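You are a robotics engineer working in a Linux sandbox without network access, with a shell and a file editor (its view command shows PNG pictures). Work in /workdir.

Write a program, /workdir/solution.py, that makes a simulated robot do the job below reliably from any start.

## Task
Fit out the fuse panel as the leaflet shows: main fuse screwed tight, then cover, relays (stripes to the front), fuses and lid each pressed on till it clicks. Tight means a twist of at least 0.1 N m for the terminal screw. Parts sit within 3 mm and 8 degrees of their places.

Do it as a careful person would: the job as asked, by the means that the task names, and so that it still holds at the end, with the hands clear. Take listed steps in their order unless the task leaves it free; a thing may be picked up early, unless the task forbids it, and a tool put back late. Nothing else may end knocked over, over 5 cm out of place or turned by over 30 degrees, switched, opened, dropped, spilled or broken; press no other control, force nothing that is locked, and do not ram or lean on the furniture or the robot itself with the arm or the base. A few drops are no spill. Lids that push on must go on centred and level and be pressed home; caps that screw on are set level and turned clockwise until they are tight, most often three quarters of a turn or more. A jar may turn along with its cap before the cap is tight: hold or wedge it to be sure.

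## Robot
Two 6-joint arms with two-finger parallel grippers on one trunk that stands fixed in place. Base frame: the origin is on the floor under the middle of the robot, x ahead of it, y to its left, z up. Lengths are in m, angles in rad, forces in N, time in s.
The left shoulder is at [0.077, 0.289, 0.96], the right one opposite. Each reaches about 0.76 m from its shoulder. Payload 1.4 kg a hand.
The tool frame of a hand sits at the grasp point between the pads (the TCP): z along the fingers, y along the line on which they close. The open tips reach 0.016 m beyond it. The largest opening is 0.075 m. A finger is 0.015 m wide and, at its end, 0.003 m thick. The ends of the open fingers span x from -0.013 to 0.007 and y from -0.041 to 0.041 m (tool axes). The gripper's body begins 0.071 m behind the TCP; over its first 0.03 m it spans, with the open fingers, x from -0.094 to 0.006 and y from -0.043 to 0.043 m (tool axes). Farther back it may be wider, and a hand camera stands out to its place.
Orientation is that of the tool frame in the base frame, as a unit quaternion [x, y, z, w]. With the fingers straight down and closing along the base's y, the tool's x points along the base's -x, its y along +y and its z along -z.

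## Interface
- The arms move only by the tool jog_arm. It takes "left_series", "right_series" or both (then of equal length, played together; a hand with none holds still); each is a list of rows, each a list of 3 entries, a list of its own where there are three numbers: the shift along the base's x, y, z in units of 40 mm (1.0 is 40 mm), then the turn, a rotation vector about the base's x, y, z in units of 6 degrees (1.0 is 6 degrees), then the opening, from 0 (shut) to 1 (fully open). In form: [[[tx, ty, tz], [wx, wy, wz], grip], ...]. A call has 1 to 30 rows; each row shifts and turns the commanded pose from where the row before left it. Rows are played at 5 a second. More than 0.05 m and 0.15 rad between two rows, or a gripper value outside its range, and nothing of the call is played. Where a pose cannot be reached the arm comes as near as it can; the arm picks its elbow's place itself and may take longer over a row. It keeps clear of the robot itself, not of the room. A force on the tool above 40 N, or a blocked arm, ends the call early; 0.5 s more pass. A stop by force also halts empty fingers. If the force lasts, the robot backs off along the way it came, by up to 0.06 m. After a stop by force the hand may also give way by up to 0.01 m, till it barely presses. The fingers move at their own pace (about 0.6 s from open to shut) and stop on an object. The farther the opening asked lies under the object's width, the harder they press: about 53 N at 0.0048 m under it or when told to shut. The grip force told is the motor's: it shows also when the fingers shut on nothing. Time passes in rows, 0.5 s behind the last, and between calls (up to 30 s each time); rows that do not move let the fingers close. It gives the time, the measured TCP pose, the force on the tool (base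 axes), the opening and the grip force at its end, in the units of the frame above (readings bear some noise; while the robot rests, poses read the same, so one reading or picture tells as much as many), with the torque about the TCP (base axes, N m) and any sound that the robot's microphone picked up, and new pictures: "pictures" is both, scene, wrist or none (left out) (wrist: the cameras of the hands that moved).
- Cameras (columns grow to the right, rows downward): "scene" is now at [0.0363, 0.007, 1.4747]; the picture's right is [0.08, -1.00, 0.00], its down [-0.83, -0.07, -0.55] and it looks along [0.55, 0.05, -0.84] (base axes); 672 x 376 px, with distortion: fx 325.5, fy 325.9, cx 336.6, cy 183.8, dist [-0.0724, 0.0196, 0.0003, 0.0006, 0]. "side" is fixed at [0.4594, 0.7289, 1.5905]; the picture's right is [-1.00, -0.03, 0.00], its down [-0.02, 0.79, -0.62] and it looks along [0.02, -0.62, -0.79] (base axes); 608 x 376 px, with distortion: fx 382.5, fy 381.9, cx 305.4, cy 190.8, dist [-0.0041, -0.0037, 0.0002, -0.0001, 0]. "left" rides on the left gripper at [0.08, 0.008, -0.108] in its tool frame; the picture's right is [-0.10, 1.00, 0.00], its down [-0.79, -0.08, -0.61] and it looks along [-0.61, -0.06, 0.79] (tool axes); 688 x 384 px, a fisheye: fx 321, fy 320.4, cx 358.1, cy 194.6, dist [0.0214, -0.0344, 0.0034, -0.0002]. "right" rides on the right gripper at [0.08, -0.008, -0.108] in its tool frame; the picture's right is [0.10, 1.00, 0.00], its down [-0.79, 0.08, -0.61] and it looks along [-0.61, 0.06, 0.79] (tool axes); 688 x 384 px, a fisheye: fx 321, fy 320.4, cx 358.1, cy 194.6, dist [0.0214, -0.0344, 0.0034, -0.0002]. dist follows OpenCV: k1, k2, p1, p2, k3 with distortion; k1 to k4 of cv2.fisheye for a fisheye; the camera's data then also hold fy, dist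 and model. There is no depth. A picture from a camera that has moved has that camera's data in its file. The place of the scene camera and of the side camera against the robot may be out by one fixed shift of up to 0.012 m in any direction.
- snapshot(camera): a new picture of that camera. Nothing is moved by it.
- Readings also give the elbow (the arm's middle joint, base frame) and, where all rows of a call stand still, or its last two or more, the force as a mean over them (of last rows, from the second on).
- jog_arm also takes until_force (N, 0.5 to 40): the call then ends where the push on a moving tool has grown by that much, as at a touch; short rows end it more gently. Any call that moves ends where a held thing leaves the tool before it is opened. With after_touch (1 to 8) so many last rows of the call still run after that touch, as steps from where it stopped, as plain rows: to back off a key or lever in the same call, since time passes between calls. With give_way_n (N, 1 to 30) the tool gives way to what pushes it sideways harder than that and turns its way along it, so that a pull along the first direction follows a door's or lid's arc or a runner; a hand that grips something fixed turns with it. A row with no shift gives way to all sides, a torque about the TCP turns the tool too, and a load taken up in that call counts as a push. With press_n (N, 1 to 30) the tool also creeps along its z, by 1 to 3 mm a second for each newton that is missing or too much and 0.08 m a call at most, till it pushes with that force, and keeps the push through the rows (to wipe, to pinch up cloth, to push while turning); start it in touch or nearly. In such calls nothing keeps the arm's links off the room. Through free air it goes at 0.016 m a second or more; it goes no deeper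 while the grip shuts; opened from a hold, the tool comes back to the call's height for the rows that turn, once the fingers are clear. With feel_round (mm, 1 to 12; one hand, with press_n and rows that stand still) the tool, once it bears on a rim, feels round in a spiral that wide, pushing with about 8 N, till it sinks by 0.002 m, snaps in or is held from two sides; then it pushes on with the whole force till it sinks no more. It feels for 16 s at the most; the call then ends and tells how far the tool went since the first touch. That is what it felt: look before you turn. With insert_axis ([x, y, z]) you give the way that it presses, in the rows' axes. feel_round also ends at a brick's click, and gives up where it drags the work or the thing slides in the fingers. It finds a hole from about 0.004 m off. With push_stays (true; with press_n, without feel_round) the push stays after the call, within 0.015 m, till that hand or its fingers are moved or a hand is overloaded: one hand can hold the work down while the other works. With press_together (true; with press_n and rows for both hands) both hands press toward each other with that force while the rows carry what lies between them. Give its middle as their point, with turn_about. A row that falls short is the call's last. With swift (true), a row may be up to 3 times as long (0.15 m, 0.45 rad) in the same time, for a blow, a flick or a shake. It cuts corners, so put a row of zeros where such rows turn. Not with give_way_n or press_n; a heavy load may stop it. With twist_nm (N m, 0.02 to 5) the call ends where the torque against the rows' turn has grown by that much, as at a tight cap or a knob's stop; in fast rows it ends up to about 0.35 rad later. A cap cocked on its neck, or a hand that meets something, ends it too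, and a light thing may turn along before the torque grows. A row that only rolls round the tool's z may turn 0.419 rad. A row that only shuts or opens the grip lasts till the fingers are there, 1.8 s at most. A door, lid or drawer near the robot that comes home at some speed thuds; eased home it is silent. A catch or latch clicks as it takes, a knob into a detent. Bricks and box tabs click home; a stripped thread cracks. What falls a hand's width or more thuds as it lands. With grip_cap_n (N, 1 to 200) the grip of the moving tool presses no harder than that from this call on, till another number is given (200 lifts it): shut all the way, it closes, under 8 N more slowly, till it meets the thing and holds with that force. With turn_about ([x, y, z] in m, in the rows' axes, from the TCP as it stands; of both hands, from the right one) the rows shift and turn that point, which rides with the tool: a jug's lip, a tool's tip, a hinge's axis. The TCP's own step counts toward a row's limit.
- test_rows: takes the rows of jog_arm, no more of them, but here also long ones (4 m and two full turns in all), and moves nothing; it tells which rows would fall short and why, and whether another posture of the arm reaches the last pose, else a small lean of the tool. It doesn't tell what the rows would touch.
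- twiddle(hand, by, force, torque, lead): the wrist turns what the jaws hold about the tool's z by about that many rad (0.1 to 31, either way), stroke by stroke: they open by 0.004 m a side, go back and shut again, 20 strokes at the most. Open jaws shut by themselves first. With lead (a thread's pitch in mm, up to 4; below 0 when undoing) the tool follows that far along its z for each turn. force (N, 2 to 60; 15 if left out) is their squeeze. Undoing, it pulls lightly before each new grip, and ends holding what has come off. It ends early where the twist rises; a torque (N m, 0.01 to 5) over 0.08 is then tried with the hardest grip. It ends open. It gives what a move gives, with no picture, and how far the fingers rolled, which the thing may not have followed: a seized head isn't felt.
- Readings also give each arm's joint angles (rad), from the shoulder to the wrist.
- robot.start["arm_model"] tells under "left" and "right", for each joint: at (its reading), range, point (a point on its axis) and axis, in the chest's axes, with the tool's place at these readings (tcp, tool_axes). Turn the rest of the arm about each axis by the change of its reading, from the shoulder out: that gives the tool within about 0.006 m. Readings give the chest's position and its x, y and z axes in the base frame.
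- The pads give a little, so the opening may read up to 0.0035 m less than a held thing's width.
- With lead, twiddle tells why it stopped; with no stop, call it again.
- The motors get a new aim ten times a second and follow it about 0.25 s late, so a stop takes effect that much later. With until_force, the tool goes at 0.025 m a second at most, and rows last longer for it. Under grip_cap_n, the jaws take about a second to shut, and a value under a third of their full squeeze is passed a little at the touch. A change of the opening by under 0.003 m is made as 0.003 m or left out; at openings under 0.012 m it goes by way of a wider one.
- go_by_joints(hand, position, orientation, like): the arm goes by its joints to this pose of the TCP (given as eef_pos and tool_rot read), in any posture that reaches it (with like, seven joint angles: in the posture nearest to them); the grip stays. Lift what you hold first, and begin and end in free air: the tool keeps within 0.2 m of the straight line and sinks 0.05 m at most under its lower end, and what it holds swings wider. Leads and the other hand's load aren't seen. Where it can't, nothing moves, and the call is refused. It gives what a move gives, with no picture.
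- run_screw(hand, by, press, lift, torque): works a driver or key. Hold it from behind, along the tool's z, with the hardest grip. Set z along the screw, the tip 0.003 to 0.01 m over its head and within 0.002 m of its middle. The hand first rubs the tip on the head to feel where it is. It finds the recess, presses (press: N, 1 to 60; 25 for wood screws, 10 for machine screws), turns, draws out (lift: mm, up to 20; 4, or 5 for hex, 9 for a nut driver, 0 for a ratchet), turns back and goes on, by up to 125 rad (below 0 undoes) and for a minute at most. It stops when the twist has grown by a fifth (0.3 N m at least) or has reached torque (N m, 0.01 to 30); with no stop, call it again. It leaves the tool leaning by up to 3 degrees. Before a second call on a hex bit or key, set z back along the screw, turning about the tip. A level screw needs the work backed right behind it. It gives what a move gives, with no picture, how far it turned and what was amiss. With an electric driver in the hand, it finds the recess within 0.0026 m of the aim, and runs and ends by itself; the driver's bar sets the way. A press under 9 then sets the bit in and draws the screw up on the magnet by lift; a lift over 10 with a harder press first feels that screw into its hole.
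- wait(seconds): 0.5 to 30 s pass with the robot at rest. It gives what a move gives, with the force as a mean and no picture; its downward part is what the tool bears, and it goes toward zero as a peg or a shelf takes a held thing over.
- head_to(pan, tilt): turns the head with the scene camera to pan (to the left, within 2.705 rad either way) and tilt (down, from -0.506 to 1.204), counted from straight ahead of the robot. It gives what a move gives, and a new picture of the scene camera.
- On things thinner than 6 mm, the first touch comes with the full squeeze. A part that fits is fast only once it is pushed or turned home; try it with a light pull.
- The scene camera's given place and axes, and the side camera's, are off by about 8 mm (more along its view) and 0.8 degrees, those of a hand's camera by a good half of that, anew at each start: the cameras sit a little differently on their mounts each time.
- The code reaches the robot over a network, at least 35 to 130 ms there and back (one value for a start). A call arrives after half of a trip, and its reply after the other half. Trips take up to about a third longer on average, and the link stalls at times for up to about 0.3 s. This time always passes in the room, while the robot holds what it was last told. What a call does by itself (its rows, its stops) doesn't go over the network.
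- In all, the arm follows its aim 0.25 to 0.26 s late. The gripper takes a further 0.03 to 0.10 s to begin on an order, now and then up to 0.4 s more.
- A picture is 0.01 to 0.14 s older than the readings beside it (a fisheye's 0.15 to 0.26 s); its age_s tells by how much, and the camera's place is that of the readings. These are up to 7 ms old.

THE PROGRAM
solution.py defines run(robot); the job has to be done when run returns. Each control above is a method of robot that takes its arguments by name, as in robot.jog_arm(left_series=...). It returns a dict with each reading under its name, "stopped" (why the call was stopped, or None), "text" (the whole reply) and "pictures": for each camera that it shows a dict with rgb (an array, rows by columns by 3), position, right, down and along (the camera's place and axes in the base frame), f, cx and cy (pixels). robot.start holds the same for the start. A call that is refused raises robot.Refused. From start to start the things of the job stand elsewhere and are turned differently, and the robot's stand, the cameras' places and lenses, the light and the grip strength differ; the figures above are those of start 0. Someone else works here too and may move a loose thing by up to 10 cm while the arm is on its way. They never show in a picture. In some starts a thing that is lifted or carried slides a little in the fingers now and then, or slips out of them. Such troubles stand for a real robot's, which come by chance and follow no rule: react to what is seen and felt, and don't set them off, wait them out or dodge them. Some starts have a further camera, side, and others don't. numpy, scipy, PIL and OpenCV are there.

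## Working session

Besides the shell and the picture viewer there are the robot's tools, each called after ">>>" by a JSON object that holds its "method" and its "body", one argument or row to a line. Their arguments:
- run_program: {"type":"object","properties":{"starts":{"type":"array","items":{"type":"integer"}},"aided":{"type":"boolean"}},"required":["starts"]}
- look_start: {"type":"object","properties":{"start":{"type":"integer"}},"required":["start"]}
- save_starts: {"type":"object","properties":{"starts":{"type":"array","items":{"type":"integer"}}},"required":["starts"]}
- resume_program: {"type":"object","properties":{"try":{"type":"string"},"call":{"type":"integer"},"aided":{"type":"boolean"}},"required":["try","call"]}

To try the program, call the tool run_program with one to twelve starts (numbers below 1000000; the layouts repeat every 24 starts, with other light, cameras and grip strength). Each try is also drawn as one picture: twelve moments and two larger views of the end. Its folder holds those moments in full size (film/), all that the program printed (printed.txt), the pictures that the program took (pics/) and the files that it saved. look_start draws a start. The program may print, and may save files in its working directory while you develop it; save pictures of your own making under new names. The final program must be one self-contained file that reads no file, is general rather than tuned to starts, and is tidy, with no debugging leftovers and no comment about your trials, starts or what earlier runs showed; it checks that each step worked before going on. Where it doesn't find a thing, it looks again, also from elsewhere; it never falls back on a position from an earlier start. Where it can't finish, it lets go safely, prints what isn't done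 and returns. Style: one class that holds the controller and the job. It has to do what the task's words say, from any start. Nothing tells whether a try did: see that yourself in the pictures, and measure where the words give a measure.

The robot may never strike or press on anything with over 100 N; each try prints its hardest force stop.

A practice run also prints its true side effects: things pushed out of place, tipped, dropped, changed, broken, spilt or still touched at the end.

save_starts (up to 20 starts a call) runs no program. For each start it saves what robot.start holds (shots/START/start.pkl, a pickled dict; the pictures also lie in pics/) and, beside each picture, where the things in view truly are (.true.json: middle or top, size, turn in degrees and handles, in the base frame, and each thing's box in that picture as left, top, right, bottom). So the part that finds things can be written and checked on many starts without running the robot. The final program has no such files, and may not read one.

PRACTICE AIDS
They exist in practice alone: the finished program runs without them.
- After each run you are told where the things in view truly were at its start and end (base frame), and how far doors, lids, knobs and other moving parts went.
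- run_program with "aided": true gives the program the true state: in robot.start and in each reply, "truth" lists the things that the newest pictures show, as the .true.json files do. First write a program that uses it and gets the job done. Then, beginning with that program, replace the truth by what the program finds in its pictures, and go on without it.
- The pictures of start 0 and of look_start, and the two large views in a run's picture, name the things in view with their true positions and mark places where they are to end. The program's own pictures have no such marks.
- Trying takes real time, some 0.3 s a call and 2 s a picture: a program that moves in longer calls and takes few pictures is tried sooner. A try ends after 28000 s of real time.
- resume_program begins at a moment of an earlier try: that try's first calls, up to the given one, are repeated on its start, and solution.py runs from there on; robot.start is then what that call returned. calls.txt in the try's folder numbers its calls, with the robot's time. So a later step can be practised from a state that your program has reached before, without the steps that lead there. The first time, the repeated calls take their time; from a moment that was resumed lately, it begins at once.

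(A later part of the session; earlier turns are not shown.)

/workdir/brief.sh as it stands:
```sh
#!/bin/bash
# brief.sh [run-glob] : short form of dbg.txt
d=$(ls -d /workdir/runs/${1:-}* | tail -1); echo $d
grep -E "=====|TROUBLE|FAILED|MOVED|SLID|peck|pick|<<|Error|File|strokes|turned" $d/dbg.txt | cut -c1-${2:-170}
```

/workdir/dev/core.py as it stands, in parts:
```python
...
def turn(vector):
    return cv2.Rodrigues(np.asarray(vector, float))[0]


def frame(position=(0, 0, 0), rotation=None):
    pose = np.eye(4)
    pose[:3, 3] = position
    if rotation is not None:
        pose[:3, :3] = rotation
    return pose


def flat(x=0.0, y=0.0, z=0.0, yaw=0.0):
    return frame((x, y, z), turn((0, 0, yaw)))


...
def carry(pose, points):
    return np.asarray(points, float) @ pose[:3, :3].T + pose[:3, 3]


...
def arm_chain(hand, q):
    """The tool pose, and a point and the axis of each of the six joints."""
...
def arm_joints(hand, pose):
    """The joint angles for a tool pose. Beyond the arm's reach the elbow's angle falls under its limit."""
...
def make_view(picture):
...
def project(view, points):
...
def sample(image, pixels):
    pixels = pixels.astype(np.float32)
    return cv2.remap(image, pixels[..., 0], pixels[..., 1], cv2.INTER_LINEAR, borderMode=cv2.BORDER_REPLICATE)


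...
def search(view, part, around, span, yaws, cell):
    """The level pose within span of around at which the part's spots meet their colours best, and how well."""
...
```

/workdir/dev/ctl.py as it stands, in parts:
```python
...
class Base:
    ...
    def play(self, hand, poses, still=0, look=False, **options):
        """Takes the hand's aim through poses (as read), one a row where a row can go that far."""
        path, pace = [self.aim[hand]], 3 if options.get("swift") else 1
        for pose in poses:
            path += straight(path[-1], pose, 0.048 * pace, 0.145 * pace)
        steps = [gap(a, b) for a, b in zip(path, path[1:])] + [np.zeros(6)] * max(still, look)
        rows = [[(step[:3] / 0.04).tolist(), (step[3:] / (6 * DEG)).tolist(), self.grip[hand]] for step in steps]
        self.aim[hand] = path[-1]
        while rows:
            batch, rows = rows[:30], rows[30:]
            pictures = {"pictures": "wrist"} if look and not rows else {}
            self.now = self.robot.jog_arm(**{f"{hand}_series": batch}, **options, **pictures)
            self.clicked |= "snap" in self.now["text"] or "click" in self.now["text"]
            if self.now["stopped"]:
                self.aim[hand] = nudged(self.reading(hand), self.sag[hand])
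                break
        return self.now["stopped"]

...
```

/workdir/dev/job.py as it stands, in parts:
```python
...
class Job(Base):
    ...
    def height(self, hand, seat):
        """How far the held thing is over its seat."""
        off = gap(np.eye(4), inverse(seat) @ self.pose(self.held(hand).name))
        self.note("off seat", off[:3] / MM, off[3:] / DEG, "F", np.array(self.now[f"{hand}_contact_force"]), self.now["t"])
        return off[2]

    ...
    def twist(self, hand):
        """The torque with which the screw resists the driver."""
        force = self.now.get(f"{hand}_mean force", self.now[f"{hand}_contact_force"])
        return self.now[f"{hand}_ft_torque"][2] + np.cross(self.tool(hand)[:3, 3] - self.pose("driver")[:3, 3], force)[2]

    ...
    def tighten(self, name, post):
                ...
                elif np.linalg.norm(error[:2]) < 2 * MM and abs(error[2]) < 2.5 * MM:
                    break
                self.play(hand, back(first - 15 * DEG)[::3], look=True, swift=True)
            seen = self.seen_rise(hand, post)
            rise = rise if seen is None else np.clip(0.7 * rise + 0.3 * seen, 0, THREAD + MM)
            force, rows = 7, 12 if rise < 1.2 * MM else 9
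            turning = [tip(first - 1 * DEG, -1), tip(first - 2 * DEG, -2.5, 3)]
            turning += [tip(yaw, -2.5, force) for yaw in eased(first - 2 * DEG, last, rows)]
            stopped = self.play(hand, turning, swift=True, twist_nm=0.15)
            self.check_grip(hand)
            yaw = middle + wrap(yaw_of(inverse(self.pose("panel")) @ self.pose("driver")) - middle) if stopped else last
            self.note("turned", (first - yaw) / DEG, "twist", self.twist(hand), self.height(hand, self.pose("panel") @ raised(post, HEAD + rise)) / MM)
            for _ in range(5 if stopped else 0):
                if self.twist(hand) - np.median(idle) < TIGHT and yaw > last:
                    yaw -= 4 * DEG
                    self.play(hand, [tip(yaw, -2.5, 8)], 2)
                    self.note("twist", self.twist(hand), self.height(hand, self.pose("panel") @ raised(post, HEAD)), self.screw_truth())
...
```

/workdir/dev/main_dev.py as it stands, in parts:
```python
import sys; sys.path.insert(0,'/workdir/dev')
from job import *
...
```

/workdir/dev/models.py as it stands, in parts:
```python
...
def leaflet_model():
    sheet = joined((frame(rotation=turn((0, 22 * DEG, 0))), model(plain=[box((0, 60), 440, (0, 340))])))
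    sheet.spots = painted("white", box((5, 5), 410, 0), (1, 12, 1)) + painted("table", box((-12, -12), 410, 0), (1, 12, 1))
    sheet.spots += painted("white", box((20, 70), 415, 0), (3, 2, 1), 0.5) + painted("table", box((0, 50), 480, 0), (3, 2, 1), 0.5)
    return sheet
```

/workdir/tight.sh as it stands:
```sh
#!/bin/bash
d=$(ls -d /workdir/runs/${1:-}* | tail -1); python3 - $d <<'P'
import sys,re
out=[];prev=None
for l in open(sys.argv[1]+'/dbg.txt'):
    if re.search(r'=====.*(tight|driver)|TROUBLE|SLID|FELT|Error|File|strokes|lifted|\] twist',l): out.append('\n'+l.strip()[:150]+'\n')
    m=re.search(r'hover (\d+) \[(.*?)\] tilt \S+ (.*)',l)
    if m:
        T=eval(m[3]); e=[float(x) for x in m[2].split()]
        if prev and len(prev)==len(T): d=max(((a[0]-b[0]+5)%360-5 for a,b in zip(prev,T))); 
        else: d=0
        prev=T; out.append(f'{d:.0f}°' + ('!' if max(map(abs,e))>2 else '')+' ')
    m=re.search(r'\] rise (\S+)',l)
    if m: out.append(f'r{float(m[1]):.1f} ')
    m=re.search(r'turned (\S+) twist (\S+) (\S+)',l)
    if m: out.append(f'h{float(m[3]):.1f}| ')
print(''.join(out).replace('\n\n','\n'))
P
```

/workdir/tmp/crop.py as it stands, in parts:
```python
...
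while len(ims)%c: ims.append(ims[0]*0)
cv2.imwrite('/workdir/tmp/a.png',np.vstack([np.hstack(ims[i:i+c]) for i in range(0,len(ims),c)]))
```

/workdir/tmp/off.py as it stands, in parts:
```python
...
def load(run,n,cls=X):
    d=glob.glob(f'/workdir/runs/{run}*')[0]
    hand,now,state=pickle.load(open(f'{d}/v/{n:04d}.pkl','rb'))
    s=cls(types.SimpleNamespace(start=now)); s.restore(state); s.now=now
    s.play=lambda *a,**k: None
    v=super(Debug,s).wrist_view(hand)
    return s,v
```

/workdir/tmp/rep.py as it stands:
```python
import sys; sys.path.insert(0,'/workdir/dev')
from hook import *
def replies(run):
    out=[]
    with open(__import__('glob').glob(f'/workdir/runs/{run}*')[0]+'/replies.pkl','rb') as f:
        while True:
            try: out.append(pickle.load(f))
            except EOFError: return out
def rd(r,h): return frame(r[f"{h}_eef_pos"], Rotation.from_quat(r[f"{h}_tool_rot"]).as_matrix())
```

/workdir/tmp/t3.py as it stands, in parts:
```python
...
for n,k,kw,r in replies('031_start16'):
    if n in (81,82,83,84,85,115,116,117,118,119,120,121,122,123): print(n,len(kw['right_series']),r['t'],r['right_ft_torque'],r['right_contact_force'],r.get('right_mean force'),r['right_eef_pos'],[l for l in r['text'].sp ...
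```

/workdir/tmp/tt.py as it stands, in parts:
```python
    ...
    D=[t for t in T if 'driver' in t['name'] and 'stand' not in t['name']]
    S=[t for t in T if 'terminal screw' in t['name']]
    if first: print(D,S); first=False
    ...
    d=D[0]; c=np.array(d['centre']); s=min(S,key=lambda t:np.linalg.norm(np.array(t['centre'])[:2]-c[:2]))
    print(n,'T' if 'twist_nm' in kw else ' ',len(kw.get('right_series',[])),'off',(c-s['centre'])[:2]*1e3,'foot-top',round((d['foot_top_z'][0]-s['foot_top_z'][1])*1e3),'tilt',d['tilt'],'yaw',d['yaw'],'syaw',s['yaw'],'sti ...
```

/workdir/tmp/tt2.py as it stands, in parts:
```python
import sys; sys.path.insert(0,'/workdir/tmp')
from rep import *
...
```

```bash
cd /workdir; ./tight.sh; ./brief.sh | grep -v turned | tail -20
```

```text
[52] ===== 5 tightening screw 1 106.50 cpu 0.39
[59] strokes 128.00 from 75.39
[60] SLID [ 0.95  5.22 -2.88] [ 1.87 -0.13  0.03]
0°! 
[65] FELT [0.00 0.03 1.64] dz -1.27 tcp [-5.85  0.07 76.05] tilt 41.28 F [-0.80 -1.50  7.30]
0° r5.0 h-5.4| 93° r4.8 h-5.0| 87° r4.6 h-5.3| 91° r4.4 h-5.1| 89° r4.4 h-5.8| 95° r4.0 h-5.3| 89° r4.0 h-5.6| 91° r3.8 h-6.0| 89° 
[84] FELT [ 0.30 -0.08 -0.49] dz 0.15 tcp [-4.88  0.14 76.25] tilt 41.54 F [0.70 0.30 7.50]
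0° r3.4 h-5.8| 90° r3.4 h-5.3| 90° r2.8 h-5.3| 89° r2.8 h-5.4| 91° r2.6 h-6.3| 90° r2.4 h-6.2| 90° r2.4 h-5.5| 90° r2.4 h-6.4| 87° r2.4 h-6.3| 92° 
[105] FELT [ 0.23 -0.02 -0.50] dz 0.21 tcp [-3.96  0.16 76.44] tilt 42.44 F [ 0.90 -1.00  8.40]
0° r2.2 h-6.3| 91° r2.0 h-6.0| 90° r2.0 h-6.9| 90° r1.6 h-7.1| 89° r1.4 h-6.9| 90° r1.2 h-6.8| 90° r1.2 h-5.4| 
[121] twist 0.0163 -0.0064 [(-91.0, 0.79), (-113.0, 0.795)]
[122] twist 0.25 -0.0062 [(-93.0, 0.79), (-113.0, 0.795)]
[123] twist 0.33 -0.0062 [(-96.0, 0.79), (-113.0, 0.795)]
[124] lifted [(-96.0, 0.79), (-113.0, 0.795)]
[124] ===== 4 tightening screw 0 314.20 cpu 26.13
[124] strokes 116.00 from 75.19
74°! 
[132] FELT [ 0.04 -0.04 -0.15] dz 0.0743 tcp [-3.69  0.03 76.64] tilt 43.29 F [ 1.90 -0.40  5.70]
0° r5.2 h-4.8| 82° r5.0 h-5.0| 94° 0° r5.0 h-4.5| 87° r4.6 h-5.2| 90° r4.4 h-5.2| 93° r4.4 h-4.9| 86° r3.8 h-5.2| 90° r3.6 h-4.8| 93° 
[152] FELT [ 0.34 -0.04 -0.55] dz 0.16 tcp [-3.03  0.08 76.95] tilt 43.67 F [-0.90 -1.60  3.40]
0° r3.2 h-4.9| 87° r3.2 h-4.2| 94° r3.2 h-5.2| 88° r3.0 h-4.2| 88° r3.2 h-5.5| 93° r2.8 h-5.1| 88° r2.6 h-5.4| 91° 
[169] FELT [ 0.14  0.09 -0.22] dz 0.0590 tcp [-2.72  0.07 77.34] tilt 41.74 F [ 0.30 -0.40  5.60]
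0° r2.8 h-5.1| 88° r2.4 h-5.5| 90° 
[176] FELT [ 0.12  0.01 -0.39] dz 0.22 tcp [-2.17  0.14 77.35] tilt 40.20 F [ 0.30 -0.40  5.30]
0° r2.4 h-4.8| 89° r2.2 h-4.5| 2° r2.2 h-5.8| 86° r2.0 h-4.7| 95° r2.0 h-3.7| 47° r1.8 h-3.9| 87° r1.6 h-4.0| 80°! r1.6 h-3.8| 91° r1.4 h-4.7| 
[196] twist 0.16 -0.0048 [(-96.0, 0.79), (-98.0, 0.79)]
[197] twist 0.18 -0.0049 [(-96.0, 0.79), (-102.0, 0.79)]
[198] twist 0.16 -0.0047 [(-96.0, 0.79), (-106.0, 0.79)]
53°! 
[200] FELT [ 0.05  0.14 -0.16] dz 0.0904 tcp [-1.80  0.07 77.62] tilt 38.70 F [ 2.30 -0.10  4.50]
0° r1.2 h-6.4| 0°! 0° r1.2 h-5.1| 
[208] twist 0.0195 -0.0060 [(-96.0, 0.79), (-113.0, 0.79)]
[209] twist 0.35 -0.0060 [(-96.0, 0.79), (-114.0, 0.79)]
[210] lifted [(-96.0, 0.79), (-114.0, 0.79)]
[210] ===== 6 screwdriver put back 569.20 cpu 69.11
[212] FELT [ 0.62 -0.15 -3.98] dz 2.77 tcp [ 4.84  0.71 74.60] tilt 35.99 F [-0.70  0.30  5.90]

/workdir/runs/041_start38
[52] ===== 5 tightening screw 1 106.50 cpu 0.39
[53] pick driver right tilt 40.00 heading 17.19 margin 0.76
[59] strokes 128.00 from 75.39
[60] SLID [ 0.95  5.22 -2.88] [ 1.87 -0.13  0.03]
[120]    << jog_arm 308.60 stopped in row 13 (right hand): the torque grew by the amount asked; the commanded pose is now the measured one stopped in row 13 (right hand):
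[124] ===== 4 tightening screw 0 314.20 cpu 26.13
[124] strokes 116.00 from 75.19
[195]    << jog_arm 538.10 stopped in row 13 (right hand): the torque grew by the amount asked; the commanded pose is now the measured one stopped in row 13 (right hand):
[207]    << jog_arm 564.90 stopped in row 6 (right hand): the torque grew by the amount asked; the commanded pose is now the measured one stopped in row 6 (right hand): t
[210] ===== 6 screwdriver put back 569.20 cpu 69.11
[216] peck [0.00 0.00] [0.00 0.00] [ 1.62 -0.16 28.39] 
```

```bash
cd /workdir && for r in 015 016 018 029 030 031; do echo "--- $r"; grep -i -E "twist" runs/${r}_start16/dbg.txt | tail -14 | cut -c1-220; done; echo; awk -F'[][]' '$2>=193' runs/041_start38/dbg.txt | grep -v -E "shift|locate|fit " | cut -c1-200
```

```text
--- 015
[144] 10 miss [-1.31  0.09 -1.26] open 9.10 9.50 twist 0.0157 -0.0341 F [-1.00  0.20  4.60] z [-1.61 -0.19  3.29] [([0.491, -0.103, 0.784], -107.0)]
[149] 11 miss [-0.92 -0.56 -1.55] open 9.10 9.50 twist -0.0336 0.0099 F [-1.20  0.00  1.20] z [-1.78  0.68  3.34] [([0.49, -0.103, 0.784], 161.0)]
[154] 12 miss [-0.16 -0.41 -1.46] open 9.10 9.10 twist 0.0367 0.0257 F [-1.00 -1.60  3.60] z [-1.94 -0.03  3.11] [([0.491, -0.103, 0.784], 86.0)]
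[159] 13 miss [-0.16 -0.41 -1.16] open 9.10 9.10 twist -0.0466 0.0049 F [-0.60 -0.90  3.80] z [-1.84 -0.22  3.13] [([0.491, -0.103, 0.784], -11.0)]
[164] 14 miss [-0.65 -0.55 -1.62] open 9.10 9.50 twist -0.0486 0.0207 F [1.80 0.60 3.60] z [-1.41  0.38  3.26] [([0.491, -0.103, 0.783], -103.0)]
[169] 15 miss [-0.44  0.12 -1.18] open 9.10 9.10 twist -0.0294 0.0135 F [-0.50 -1.20  2.10] z [-2.21  0.67  3.40] [([0.491, -0.103, 0.783], 164.0)]
[174] 16 miss [-0.38 -0.78 -1.65] open 9.10 9.10 twist 0.0129 0.0441 F [-0.20 -1.10  3.50] z [-1.44  0.16  3.45] [([0.491, -0.103, 0.783], 72.0)]
[179] 17 miss [-0.45 -0.53 -1.37] open 9.10 9.10 twist -0.0101 0.0404 F [0.50 0.10 3.10] z [-1.47  0.18  3.16] [([0.491, -0.103, 0.783], -26.0)]
[184] 18 miss [-0.07 -0.10 -1.26] open 9.10 9.10 twist -0.0153 0.0177 F [-1.90 -1.20  3.60] z [-2.82  0.52  2.79] [([0.491, -0.103, 0.783], -94.0)]
[189] 19 miss [-0.22 -0.24 -1.33] open 9.10 9.10 twist -0.0040 0.0132 F [-0.50  0.30  3.80] z [-2.65  1.01  2.89] [([0.491, -0.103, 0.782], 176.0)]
[194] 20 miss [-0.29 -0.19 -1.29] open 9.10 9.10 twist 0.0209 0.0274 F [-2.20 -1.10  3.50] z [-2.58  0.83  2.85] [([0.491, -0.103, 0.782], 86.0)]
[199] 21 miss [-0.51  0.14 -1.65] open 9.10 9.10 twist 0.0164 -0.0027 F [-0.70 -0.80  3.20] z [-2.64  0.51  2.75] [([0.49, -0.103, 0.782], -3.0)]
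[204] 22 miss [-0.20 -0.25 -1.21] open 0.00 0.00 twist -0.0035 -0.0069 F [-2.40 -1.40  7.40] z [-7.06 -1.18  3.75] [([0.491, -0.103, 0.782], -52.0)]
[209] 23 miss [-0.22  0.68 -0.90] open 0.00 0.00 twist -0.0643 0.0022 F [ 0.60 -1.50  3.00] z [-3.17 -5.78  2.68] [([0.491, -0.103, 0.782], -66.0)]
--- 016
[102] 6 t 161.20 real 116 open 9.10 twist 0.0596 F [-3.30 -2.20  1.40] c [-1.07  1.93  5.32] [(0.785, -20.0)]
[104] 7 t 166.60 real 132 open 9.10 twist 0.0147 F [-2.80 -1.10  4.60] c [-1.29  1.82  5.01] [(0.784, -161.0)]
[105] 8 shut t 169.60 real 141 open 9.10 twist 0.0424 F [-1.70 -1.20  3.80] c [ 0.16 -1.49  5.56] [(0.784, -153.0)]
[106] 8 t 171.60 real 149 open 9.10 twist 0.0299 F [ 0.30 -0.40  1.40] c [-0.96  2.09  5.32] [(0.784, 68.0)]
[108] 9 t 181.30 real 174 open 9.10 twist 0.0587 F [-2.70 -2.30  3.70] c [0.94 0.08 5.06] [(0.783, -116.0)]
[110] 10 t 190.80 real 216 open 0.00 twist 0.0659 F [-1.40 -2.40  3.30] c [7.07 3.14 4.62] [(0.783, -9.0)]
[112] 11 t 205.00 real 265 open 0.00 twist 0.0245 F [2.20 1.30 4.10] c [7.32 3.33 4.48] [(0.782, 159.0)]
[113] 12 shut t 217.20 real 308 open 16.00 twist 0.24 F [-0.40 -1.20  6.30] c [ 2.91 -1.39  3.09] [(0.782, 155.0)]
[114] 12 t 219.20 real 320 open 0.00 twist 0.0501 F [-2.60 -2.30  3.30] c [6.85 2.00 4.08] [(0.782, -76.0)]
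[116] 13 t 232.80 real 376 open 0.00 twist -0.0018 F [ 1.70 -1.00  2.90] c [7.28 1.85 4.50] [(0.782, -82.0)]
[118] 14 80 t 243.50 real 420 open 16.30 twist 0.45 F [ 0.20 -1.60  5.70] c [2.32 0.24 3.35] [(0.782, -82.0)]
[119] 14 70 t 244.50 real 427 open 16.70 twist 0.34 F [ 0.70 -2.10  4.90] c [2.18 1.20 2.64] [(0.782, -82.0)]
[120] 14 60 t 245.50 real 434 open 17.10 twist 0.18 F [ 2.40 -0.60  1.30] c [3.40 1.56 3.20] [(0.782, -82.0)]
[121] 14 50 t 246.50 real 439 open 0.00 twist 0.0628 F [1.00 0.80 0.90] c [8.78 4.91 5.06] [(0.782, -83.0)]
--- 018
[126] 9 shut t 227.10 open 9.10 twist 0.0110 F [-0.50 -0.70  4.90] c [-0.69  0.20  2.78] [(0.782, 21.0)]
[127] 9 40 t 228.10 open 9.10 twist -0.0200 F [-1.10 -0.50  2.90] c [-1.17  0.58  2.57] [(0.782, 11.0)]
[128] 9 30 t 229.10 open 9.10 twist 0.0050 F [ 0.60 -0.90  6.30] c [-1.16  0.63  2.67] [(0.782, 2.0)]
[129] 9 20 t 230.10 open 9.10 twist 0.0380 F [-1.90 -2.00  2.60] c [-1.51  0.34  2.35] [(0.782, -8.0)]
[130] 9 10 t 231.10 open 9.10 twist 0.0160 F [-2.60 -1.50  3.60] c [-1.38  0.23  2.34] [(0.782, -18.0)]
[131] 9 0 t 232.10 open 9.10 twist 0.0290 F [-1.80 -1.50  3.80] c [-1.41  0.56  2.23] [(0.782, -28.0)]
[132] 9 -10 t 233.10 open 9.10 twist 0.0420 F [-2.70 -1.70  2.20] c [-1.19  0.77  2.58] [(0.782, -38.0)]
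[133] 9 -20 t 234.10 open 9.10 twist 0.0590 F [-1.30 -1.80  2.00] c [-0.69  0.26  2.66] [(0.782, -47.0)]
[134] 9 -30 t 235.10 open 9.10 twist -0.0070 F [-1.00 -0.10  4.30] c [-0.39  0.43  3.03] [(0.782, -57.0)]
[135] 9 -40 t 236.10 open 9.10 twist 0.0050 F [-2.80 -2.00  3.00] c [-0.10  0.80  3.17] [(0.782, -67.0)]
[136] 9 -50 t 237.10 open 9.10 twist 0.0980 F [-2.20 -0.50  3.00] c [0.57 0.74 3.10] [(0.782, -71.0)]
[137] 10 shut t 240.10 open 9.10 twist -0.0700 F [-1.70 -0.90  2.10] c [0.14 1.41 3.06] [(0.782, -71.0)]
[138] 10 40 t 241.10 open 8.70 twist 0.12 F [ 0.80 -0.90  4.50] c [0.27 1.81 2.87] [(0.782, -74.0)]
[139] 10 30 t 242.30 open 0.00 twist 0.0300 F [-0.10 -0.10  3.40] c [2.69 0.95 4.33] [(0.782, -76.0)]
--- 029
--- 030
--- 031
[82] stopped at 2.77 twist -0.0300 [(-98.0, 0.796), (-105.0, 0.79)]
[83] twist 0.0406 -0.0033 [(-98.0, 0.796), (-105.0, 0.79)]
[84] twist 0.40 -0.0034 [(-98.0, 0.796), (-107.0, 0.79)]
[120] stopped at 51.19 twist 0.0515 [(121.0, 0.79), (-107.0, 0.79)]
[121] twist 0.21 -0.0048 [(121.0, 0.79), (-107.0, 0.79)]
[122] twist 1.12 -0.0047 [(121.0, 0.79), (-107.0, 0.79)]

[193] off seat [-3.95  1.78 -3.76] [ -0.53   0.39 -22.70] F [-2.40 -1.30  4.40] 531.30
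[193] turned 98.00 twist 0.0752 -3.76
[194] hover 25 [0.25 0.20 1.09] tilt 40.45 [(-96.0, 0.79), (-52.0, 0.79)]
[194] rise 1.40 0.96 [(-96.0, 0.79), (-52.0, 0.79)]
[195]    << jog_arm 538.10 stopped in row 13 (right hand): the torque grew by the amount asked; the commanded pose is now the measured one stopped in row 13 (right hand): the torque grew by the amount
[195] off seat [-0.13 -0.23 -4.72] [ -0.85  -0.38 -14.20] F [0.90 1.90 2.20] 538.10
[195] turned 89.42 twist 0.0040 -4.72
[196] off seat [-1.75  0.26 -4.76] [ -0.01   0.20 -17.04] F [-0.30 -1.30  1.60] 539.40
[196] twist 0.16 -0.0048 [(-96.0, 0.79), (-98.0, 0.79)]
[197] off seat [-1.84  0.81 -4.94] [ -0.09   0.45 -20.47] F [-0.80 -1.90  2.30] 540.60
[197] twist 0.18 -0.0049 [(-96.0, 0.79), (-102.0, 0.79)]
[198] off seat [-1.42  0.94 -4.71] [  0.05   0.52 -24.59] F [-0.50 -1.50  2.40] 541.90
[198] twist 0.16 -0.0047 [(-96.0, 0.79), (-106.0, 0.79)]
[199] hover 26 [-0.02 -1.01 -5.41] tilt 38.78 [(-96.0, 0.79), (-105.0, 0.79)]
[200] FELT [ 0.05  0.14 -0.16] dz 0.0904 tcp [-1.80  0.07 77.62] tilt 38.70 F [ 2.30 -0.10  4.50]
[202] hover 26 [-1.14  0.55  0.43] tilt 38.73 [(-96.0, 0.79), (-105.0, 0.79)]
[202] rise 1.20 0.96 [(-96.0, 0.79), (-105.0, 0.79)]
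[203] off seat [-1.79  1.77 -6.42] [  0.15  -0.06 -22.31] F [-2.40 -2.90  0.80] 555.50
[203] turned 98.00 twist 0.0466 -6.42
[205] hover 27 [1.23 0.30 2.57] tilt 38.69 [(-96.0, 0.79), (-105.0, 0.79)]
[206] hover 27 [-0.39  0.89  0.97] tilt 38.91 [(-96.0, 0.79), (-105.0, 0.79)]
[206] rise 1.20 0.96 [(-96.0, 0.79), (-105.0, 0.79)]
[207]    << jog_arm 564.90 stopped in row 6 (right hand): the torque grew by the amount asked; the commanded pose is now the measured one stopped in row 6 (right hand): the torque grew by the amount a
[207] off seat [-0.98  2.36 -5.14] [ 0.33 -0.21 60.79] F [-2.80  0.30 -1.00] 564.90
[207] turned 14.44 twist -0.0059 -5.14
[208] off seat [-0.87  0.09 -5.97] [-0.80 -0.05 57.03] F [1.60 0.00 8.30] 566.10
[208] twist 0.0195 -0.0060 [(-96.0, 0.79), (-113.0, 0.79)]
[209] off seat [-1.29  1.15 -6.04] [-1.38 -0.35 54.36] F [ 0.20 -0.30  6.50] 567.40
[209] twist 0.35 -0.0060 [(-96.0, 0.79), (-114.0, 0.79)]
[210] lifted [(-96.0, 0.79), (-114.0, 0.79)]
[210] ===== 6 screwdriver put back 569.20 cpu 69.11
[210] CHECKPOINT s6 call 210 t 569.20 real 1291.09
[210] travel room 30.67 lift 0.0150
[211] off seat [-0.19 -2.00 15.75] [-0.33  0.17  0.72] F [ 0.60 -0.90 -0.70] 572.80
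[212] FELT [ 0.62 -0.15 -3.98] dz 2.77 tcp [ 4.84  0.71 74.60] tilt 35.99 F [-0.70  0.30  5.90]
[214] off seat [ 0.04  1.12 49.24] [ 0.22 -0.27  1.19] F [ 0.10  0.20 -1.10] 577.50
[215] off seat [ 0.24 -0.87 36.29] [-0.00  0.46 -0.50] F [-0.90 -0.20 -0.20] 579.00
[216] off seat [ 1.62 -0.16 28.39] [-0.18 -0.16 -0.13] F [2.10 0.00 1.20] 581.10
[216] peck [0.00 0.00] [0.00 0.00] [ 1.62 -0.16 28.39] 
[217] off seat [ 3.25 -1.00  0.93] [-0.29 -0.39 -0.02] F [-0.60  0.20  0.10] 583.40
[219] CHECKPOINT end call 219 t 586.10 real 1345.48
[219] travel room 28.36 lift 0.0150
```

```bash
cd /workdir && cat > tmp/tq.py <<'E'
import sys; sys.path.insert(0,'/workdir/tmp')
from rep import *
def jac(h,read,point):
    q=arm_joints(h,read); pose,pts,ax=arm_chain(h,q); p=carry(pose,point)
    return np.c_[np.cross(ax,p-pts),ax]
for run in ('041','038','031'):
    R=replies(run); out=[]
    for n,k,kw,r in R:
        if k!='jog_arm' or 'pictures' not in kw: continue
        h='right' if 'right_series' in kw else 'left'
        w=np.r_[r[h+'_contact_force'],r[h+'_ft_torque']]
        if abs(w[2])>3.5: continue
        out.append(jac(h,rd(r,h),[0,0,0])@w)
    out=np.array(out); print(run,len(out),'mean',out.mean(0),'std',out.std(0)); 
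    np.set_printoptions(precision=3); print(np.percentile(out,[5,25,50,75,95],axis=0))
R=replies('041'); tip=np.array([0.052,0,0.056])
for n,k,kw,r in R:
    if 'twist_nm' in kw or n in (121,122,123,196,197,198,208,209):
        w=np.r_[r.get('right_mean force',r['right_contact_force']),r['right_ft_torque']]; read=rd(r,'right')
        tau=jac('right',read,[0,0,0])@np.r_[r['right_contact_force'],r['right_ft_torque']]; A=jac('right',read,tip)[:,[0,1,2,5]]; W=1/np.array([.7,.7,.7,.08,.08,.05])
        x=np.linalg.lstsq(A*W[:,None],tau*W,rcond=None)[0]
        print(n,tau,'Mz',w[5],'est',x,[t['yaw'] for t in r['truth'] if 'terminal screw' in t['name']])
print([k for k in R[-12][3] if 'mean' in k]); print(R[-11][3]['text'])
E
python3 tmp/tq.py
```

```text
041 81 mean [0.01 0.39 0.45 0.28 0.01 0.03] std [0.34 0.54 0.65 0.47 0.10 0.07]
[[-0.506 -0.536 -0.518 -0.427 -0.148 -0.081]
 [-0.226  0.138 -0.020 -0.060 -0.067 -0.014]
 [ 0.059  0.433  0.428  0.251  0.008  0.024]
 [ 0.275  0.751  0.885  0.558  0.083  0.082]
 [ 0.511  1.138  1.586  1.050  0.178  0.150]]
038 141 mean [-0.001  0.053  0.068  0.075 -0.001  0.006] std [0.267 0.571 0.663 0.501 0.089 0.063]
[[-0.369 -0.910 -0.853 -0.713 -0.149 -0.091]
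 [-0.185 -0.228 -0.378 -0.221 -0.058 -0.030]
 [-0.026  0.034  0.002  0.021  0.007 -0.001]
 [ 0.169  0.409  0.462  0.410  0.053  0.033]
 [ 0.468  0.865  1.285  1.029  0.136  0.120]]
031 69 mean [ 0.075  0.149  0.171  0.089 -0.009  0.024] std [0.247 0.295 0.297 0.193 0.101 0.042]
[[-0.339 -0.328 -0.225 -0.134 -0.156 -0.034]
 [-0.093  0.022 -0.044 -0.034 -0.087 -0.005]
 [ 0.089  0.142  0.132  0.046 -0.011  0.024]
 [ 0.268  0.323  0.371  0.221  0.049  0.057]
 [ 0.440  0.598  0.730  0.449  0.166  0.091]]
68 [-0.369 -1.117 -0.229  0.220  0.319 -0.112] Mz 0.06 est [-1.024 -1.311  2.551 -0.029] [157.0, -113.0]
70 [-0.607 -0.951  0.002  0.377  0.360 -0.079] Mz -0.02 est [-1.383 -1.573  2.310 -0.131] [70.0, -113.0]
72 [ 0.068 -2.751 -1.219  0.027  0.343 -0.074] Mz 0.03 est [-1.845 -0.885  5.826 -0.039] [-20.0, -113.0]
74 [-0.278 -2.157 -0.873  0.119  0.400 -0.121] Mz 0.03 est [-1.423 -1.331  4.669 -0.018] [-109.0, -113.0]
76 [-0.464 -2.374 -0.801  0.247  0.471 -0.133] Mz 0.04 est [-1.937 -1.698  5.188 -0.068] [156.0, -113.0]
78 [-0.648 -2.614 -1.200 -0.005  0.574 -0.119] Mz 0.03 est [-0.935 -1.694  5.451 -0.028] [67.0, -113.0]
80 [-0.465 -2.025 -0.663  0.242  0.436 -0.150] Mz 0.05 est [-1.636 -1.665  4.471 -0.032] [-24.0, -113.0]
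82 [-0.122 -3.429 -1.659 -0.042  0.524 -0.153] Mz 0.04 est [-1.770 -1.393  7.245  0.030] [-113.0, -113.0]
87 [ 0.025 -1.760 -0.651  0.118  0.258 -0.064] Mz 0.02 est [-1.492 -0.808  3.844 -0.048] [157.0, -113.0]
89 [-0.133 -2.351 -1.301 -0.183  0.312 -0.069] Mz 0.04 est [-0.731 -0.620  4.746  0.039] [67.0, -113.0]
91 [ 0.518 -3.685 -2.768 -0.967  0.240  0.056] Mz 0.05 est [0.667 0.894 6.829 0.154] [-23.0, -113.0]
93 [-0.086 -3.110 -1.378  0.066  0.428 -0.117] Mz 0.02 est [-2.141 -1.213  6.623 -0.026] [-114.0, -113.0]
95 [-0.415 -3.311 -1.440  0.078  0.628 -0.180] Mz 0.05 est [-1.869 -1.898  7.081 -0.002] [156.0, -113.0]
97 [-0.661 -2.449 -0.963  0.132  0.579 -0.143] Mz 0.03 est [-1.370 -1.882  5.254 -0.044] [67.0, -113.0]
99 [-0.793 -0.950 -0.278  0.142  0.452 -0.155] Mz 0.05 est [-0.207 -1.750  2.139  0.019] [-23.0, -113.0]
101 [ 0.007 -3.103 -1.596 -0.146  0.468 -0.124] Mz 0.04 est [-1.300 -1.067  6.491  0.047] [-113.0, -113.0]
103 [-0.540 -2.049 -0.795  0.093  0.462 -0.119] Mz 0.06 est [-1.148 -1.492  4.349 -0.027] [157.0, -113.0]
108 [-0.081 -2.923 -1.869 -0.481  0.365 -0.022] Mz 0.04 est [-0.088 -0.289  5.645  0.063] [66.0, -113.0]
110 [-0.273 -2.115 -0.949  0.005  0.370 -0.098] Mz 0.05 est [-1.101 -1.051  4.427 -0.000] [-23.0, -113.0]
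112 [ 0.603 -2.270 -1.145 -0.096  0.168 -0.051] Mz 0.01 est [-1.576 -0.170  4.861  0.024] [-113.0, -113.0]
114 [-0.500 -2.684 -1.086  0.107  0.567 -0.133] Mz 0.02 est [-1.650 -1.752  5.766 -0.049] [157.0, -113.0]
116 [ 0.236 -3.256 -1.475 -0.009  0.369 -0.096] Mz 0.05 est [-2.332 -0.799  6.891 -0.013] [67.0, -113.0]
118 [ 0.315 -2.823 -1.113  0.138  0.284 -0.112] Mz 0.07 est [-2.626 -0.773  6.113 -0.016] [-24.0, -113.0]
120 [-0.076 -1.459 -1.173 -0.416  0.106 -0.002] Mz -0.01 est [0.208 0.015 2.758 0.034] [-91.0, -113.0]
121 [-0.839 -2.425 -1.439 -0.410  0.516 -0.083] Mz 0.01 est [ 0.072 -1.470  4.784 -0.017] [-91.0, -113.0]
122 [-0.547 -2.259 -1.422 -0.461  0.350 -0.195] Mz 0.24 est [ 0.464 -1.123  4.304  0.203] [-93.0, -113.0]
123 [-0.306 -3.374 -2.313 -0.778  0.429 -0.259] Mz 0.33 est [ 0.845 -1.043  6.433  0.356] [-96.0, -113.0]
135 [-1.071 -0.166  0.165  0.197  0.405 -0.108] Mz 0.06 est [ 0.097 -1.689  0.420 -0.044] [-96.0, 165.0]
137 [-0.895 -0.290  0.239  0.358  0.450 -0.125] Mz 0.0 est [-0.632 -1.943  0.919 -0.089] [-96.0, 71.0]
140 [-1.491  0.178  0.347  0.206  0.501 -0.067] Mz 0.01 est [ 0.568 -1.976 -0.285 -0.119] [-96.0, -16.0]
142 [-1.479 -0.993 -0.280  0.118  0.650 -0.107] Mz 0.02 est [ 0.149 -2.275  1.921 -0.096] [-96.0, -106.0]
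144 [-0.591 -1.452 -0.510  0.135  0.369 -0.091] Mz 0.04 est [-1.015 -1.261  2.849 -0.051] [-96.0, 161.0]
146 [-1.429  0.370  0.781  0.596  0.462 -0.184] Mz 0.07 est [-0.757 -2.454 -0.293 -0.090] [-96.0, 75.0]
148 [-1.416 -0.567  0.110  0.340  0.546 -0.126] Mz 0.03 est [-0.514 -2.232  1.259 -0.113] [-96.0, -15.0]
150 [-0.702 -0.819 -0.074  0.283  0.334 -0.120] Mz 0.06 est [-1.038 -1.451  1.760 -0.046] [-96.0, -108.0]
155 [-0.805 -0.349  0.244  0.368  0.371 -0.088] Mz 0.01 est [-0.932 -1.608  0.964 -0.120] [-96.0, 164.0]
157 [-1.769  0.229  0.151 -0.009  0.517 -0.059] Mz 0.02 est [ 1.589 -1.878 -0.651 -0.062] [-96.0, 71.0]
159 [-0.880 -1.131 -0.167  0.330  0.509 -0.154] Mz 0.04 est [-1.149 -2.051  2.480 -0.070] [-96.0, -17.0]
161 [-0.272 -2.179 -1.730 -0.798  0.261  0.033] Mz 0.07 est [1.721 0.167 3.395 0.127] [-96.0, -105.0]
163 [-1.399 -1.053 -0.150  0.302  0.580 -0.140] Mz 0.05 est [-0.719 -2.284  2.153 -0.097] [-96.0, 162.0]
165 [-0.836 -0.119  0.304  0.317  0.398 -0.110] Mz 0.03 est [-0.427 -1.743  0.538 -0.078] [-96.0, 74.0]
167 [-1.099 -0.002  0.296  0.247  0.371 -0.063] Mz 0.03 est [-0.057 -1.552  0.104 -0.104] [-96.0, -17.0]
172 [-1.616  0.314  0.810  0.683  0.577 -0.215] Mz 0.04 est [-0.891 -2.956 -0.043 -0.110] [-96.0, -105.0]
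174 [-1.229  0.506  0.589  0.326  0.414 -0.130] Mz 0.06 est [ 0.236 -1.969 -0.728 -0.050] [-96.0, 165.0]
179 [-0.496 -0.280 -0.610 -0.605  0.208  0.064] Mz 0.03 est [ 2.493  0.017 -0.051  0.058] [-96.0, 75.0]
181 [-0.307 -1.629 -1.706 -1.133  0.174  0.201] Mz -0.02 est [3.197 1.017 1.957 0.054] [-96.0, 72.0]
183 [-1.660 -0.706  0.063  0.404  0.622 -0.150] Mz 0.03 est [-0.602 -2.625  1.587 -0.121] [-96.0, -15.0]
185 [-1.611  0.166  0.684  0.636  0.569 -0.198] Mz 0.05 est [-0.846 -2.855  0.180 -0.112] [-96.0, -108.0]
187 [-0.566 -2.312 -0.802  0.329  0.465 -0.096] Mz -0.04 est [-2.076 -1.700  4.725 -0.139] [-96.0, -157.0]
189 [-0.400 -0.632  0.029  0.353  0.239 -0.099] Mz 0.02 est [-1.273 -1.218  1.535 -0.064] [-96.0, 118.0]
191 [-0.332 -1.153 -0.201  0.364  0.306 -0.112] Mz 0.01 est [-1.637 -1.390  2.586 -0.076] [-96.0, 38.0]
193 [ 0.020 -2.292 -0.927  0.148  0.280 -0.121] Mz 0.07 est [-1.791 -1.013  4.579 -0.002] [-96.0, -51.0]
195 [ 0.775 -1.308 -1.136 -0.523 -0.154  0.059] Mz 0.01 est [0.439 1.145 2.134 0.105] [-96.0, -97.0]
196 [-0.446 -0.902 -0.415 -0.045  0.190 -0.138] Mz 0.16 est [-0.022 -0.860  1.645  0.106] [-96.0, -98.0]
197 [-0.611 -1.204 -0.450  0.091  0.281 -0.193] Mz 0.18 est [-0.515 -1.335  2.339  0.109] [-96.0, -102.0]
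198 [-0.500 -1.282 -0.573  0.020  0.309 -0.184] Mz 0.16 est [-0.245 -1.267  2.464  0.124] [-96.0, -106.0]
203 [-0.864 -0.226  0.458  0.621  0.388 -0.181] Mz 0.04 est [-1.553 -2.174  1.015 -0.084] [-96.0, -105.0]
207 [ 0.876  0.731  0.943  0.590 -0.254  0.101] Mz 0.0 est [-1.895  0.194 -0.924  0.086] [-96.0, -113.0]
208 [-0.389 -4.699 -3.288 -1.162 -0.088 -0.069] Mz 0.02 est [ 0.839 -0.127  8.184 -0.036] [-96.0, -113.0]
209 [ 0.141 -3.585 -2.316 -0.710 -0.302 -0.276] Mz 0.35 est [-0.135 -0.340  6.453  0.328] [-96.0, -114.0]
['left_mean force', 'right_mean force']
t: 569.2
left_eef_pos: [0.27, 0.4539, 0.973]
left_tool_rot: [-0.001, 1.0, 0.004, 0.001]
left_contact_force: [0.1, 0.4, -0.4]
left_ft_torque: [0.02, 0.01, -0.01]
left_opening: 0.0401
left_finger_force: 0.1
left_joint angles: [-0.541, 0.089, 0.0, 1.759, 1.288, 1.578, -0.539]
left_elbow: [0.097, 0.3219, 1.2229]
right_eef_pos: [0.5873, -0.0444, 0.8967]
right_tool_rot: [-0.417, 0.833, 0.145, 0.332]
right_contact_force: [-0.1, -0.6, -1.0]
right_ft_torque: [0.06, -0.02, 0.0]
right_opening: 0.0307
right_finger_force: 55.9
right_joint angles: [0.391, 0.838, 0.0, 1.093, 0.531, 1.251, -0.424]
right_elbow: [0.26, -0.2172, 1.1369]
right joints allow a turn about the tool's z of: [2.443, -1.571]
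chest position: [0.0001, 0.0001, 0.9602]
chest axes: [[1.0, 0.0, 0.0], [0.0, 1.0, 0.0], [0.0, 0.0, 1.0]]
head pan, tilt: [0.0, 0.949]
```

```bash
cd /workdir && ls shots/3 shots/3/pics; cat > tmp/leaf.py <<'E'
import sys; sys.path.insert(0,'/workdir/dev')
from job import *
import pickle,json,glob
ims=[]
for k in range(24):
    st=pickle.load(open(f'/workdir/shots/{k}/start.pkl','rb'))
    v=make_view(st['pictures']['scene']); v.shade=np.zeros(v.rgb.shape[:2],np.float32)
    pose,sc=search(v,leaflet_model(),flat(0.58,0,TABLE),np.array([0.33,0.56]),np.arange(-30,31,2)*DEG,3*MM)
    P=pose@frame(rotation=turn((0,22*DEG,0)))
    yy,zz=np.meshgrid(np.linspace(0.22,-0.22,330),np.linspace(0.34,0,255))
    im=sample(v.rgb,project(v,carry(P,np.stack([0*yy,yy,zz],-1)))).clip(0,255).astype(np.uint8).copy()
    cv2.putText(im,str(k),(4,16),0,0.6,(255,0,0),2); ims.append(im)
cv2.imwrite('/workdir/tmp/a.png',np.vstack([np.hstack(ims[i:i+6]) for i in range(0,24,6)])[:,:,::-1])
E
python3 tmp/leaf.py
```

```text
shots/3:
pics
start.pkl

shots/3/pics:
000_left.json
000_left.png
000_left.true.json
000_right.json
000_right.png
000_right.true.json
000_scene.json
000_scene.png
000_scene.true.json
000_side.json
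000_side.png
000_side.true.json
```

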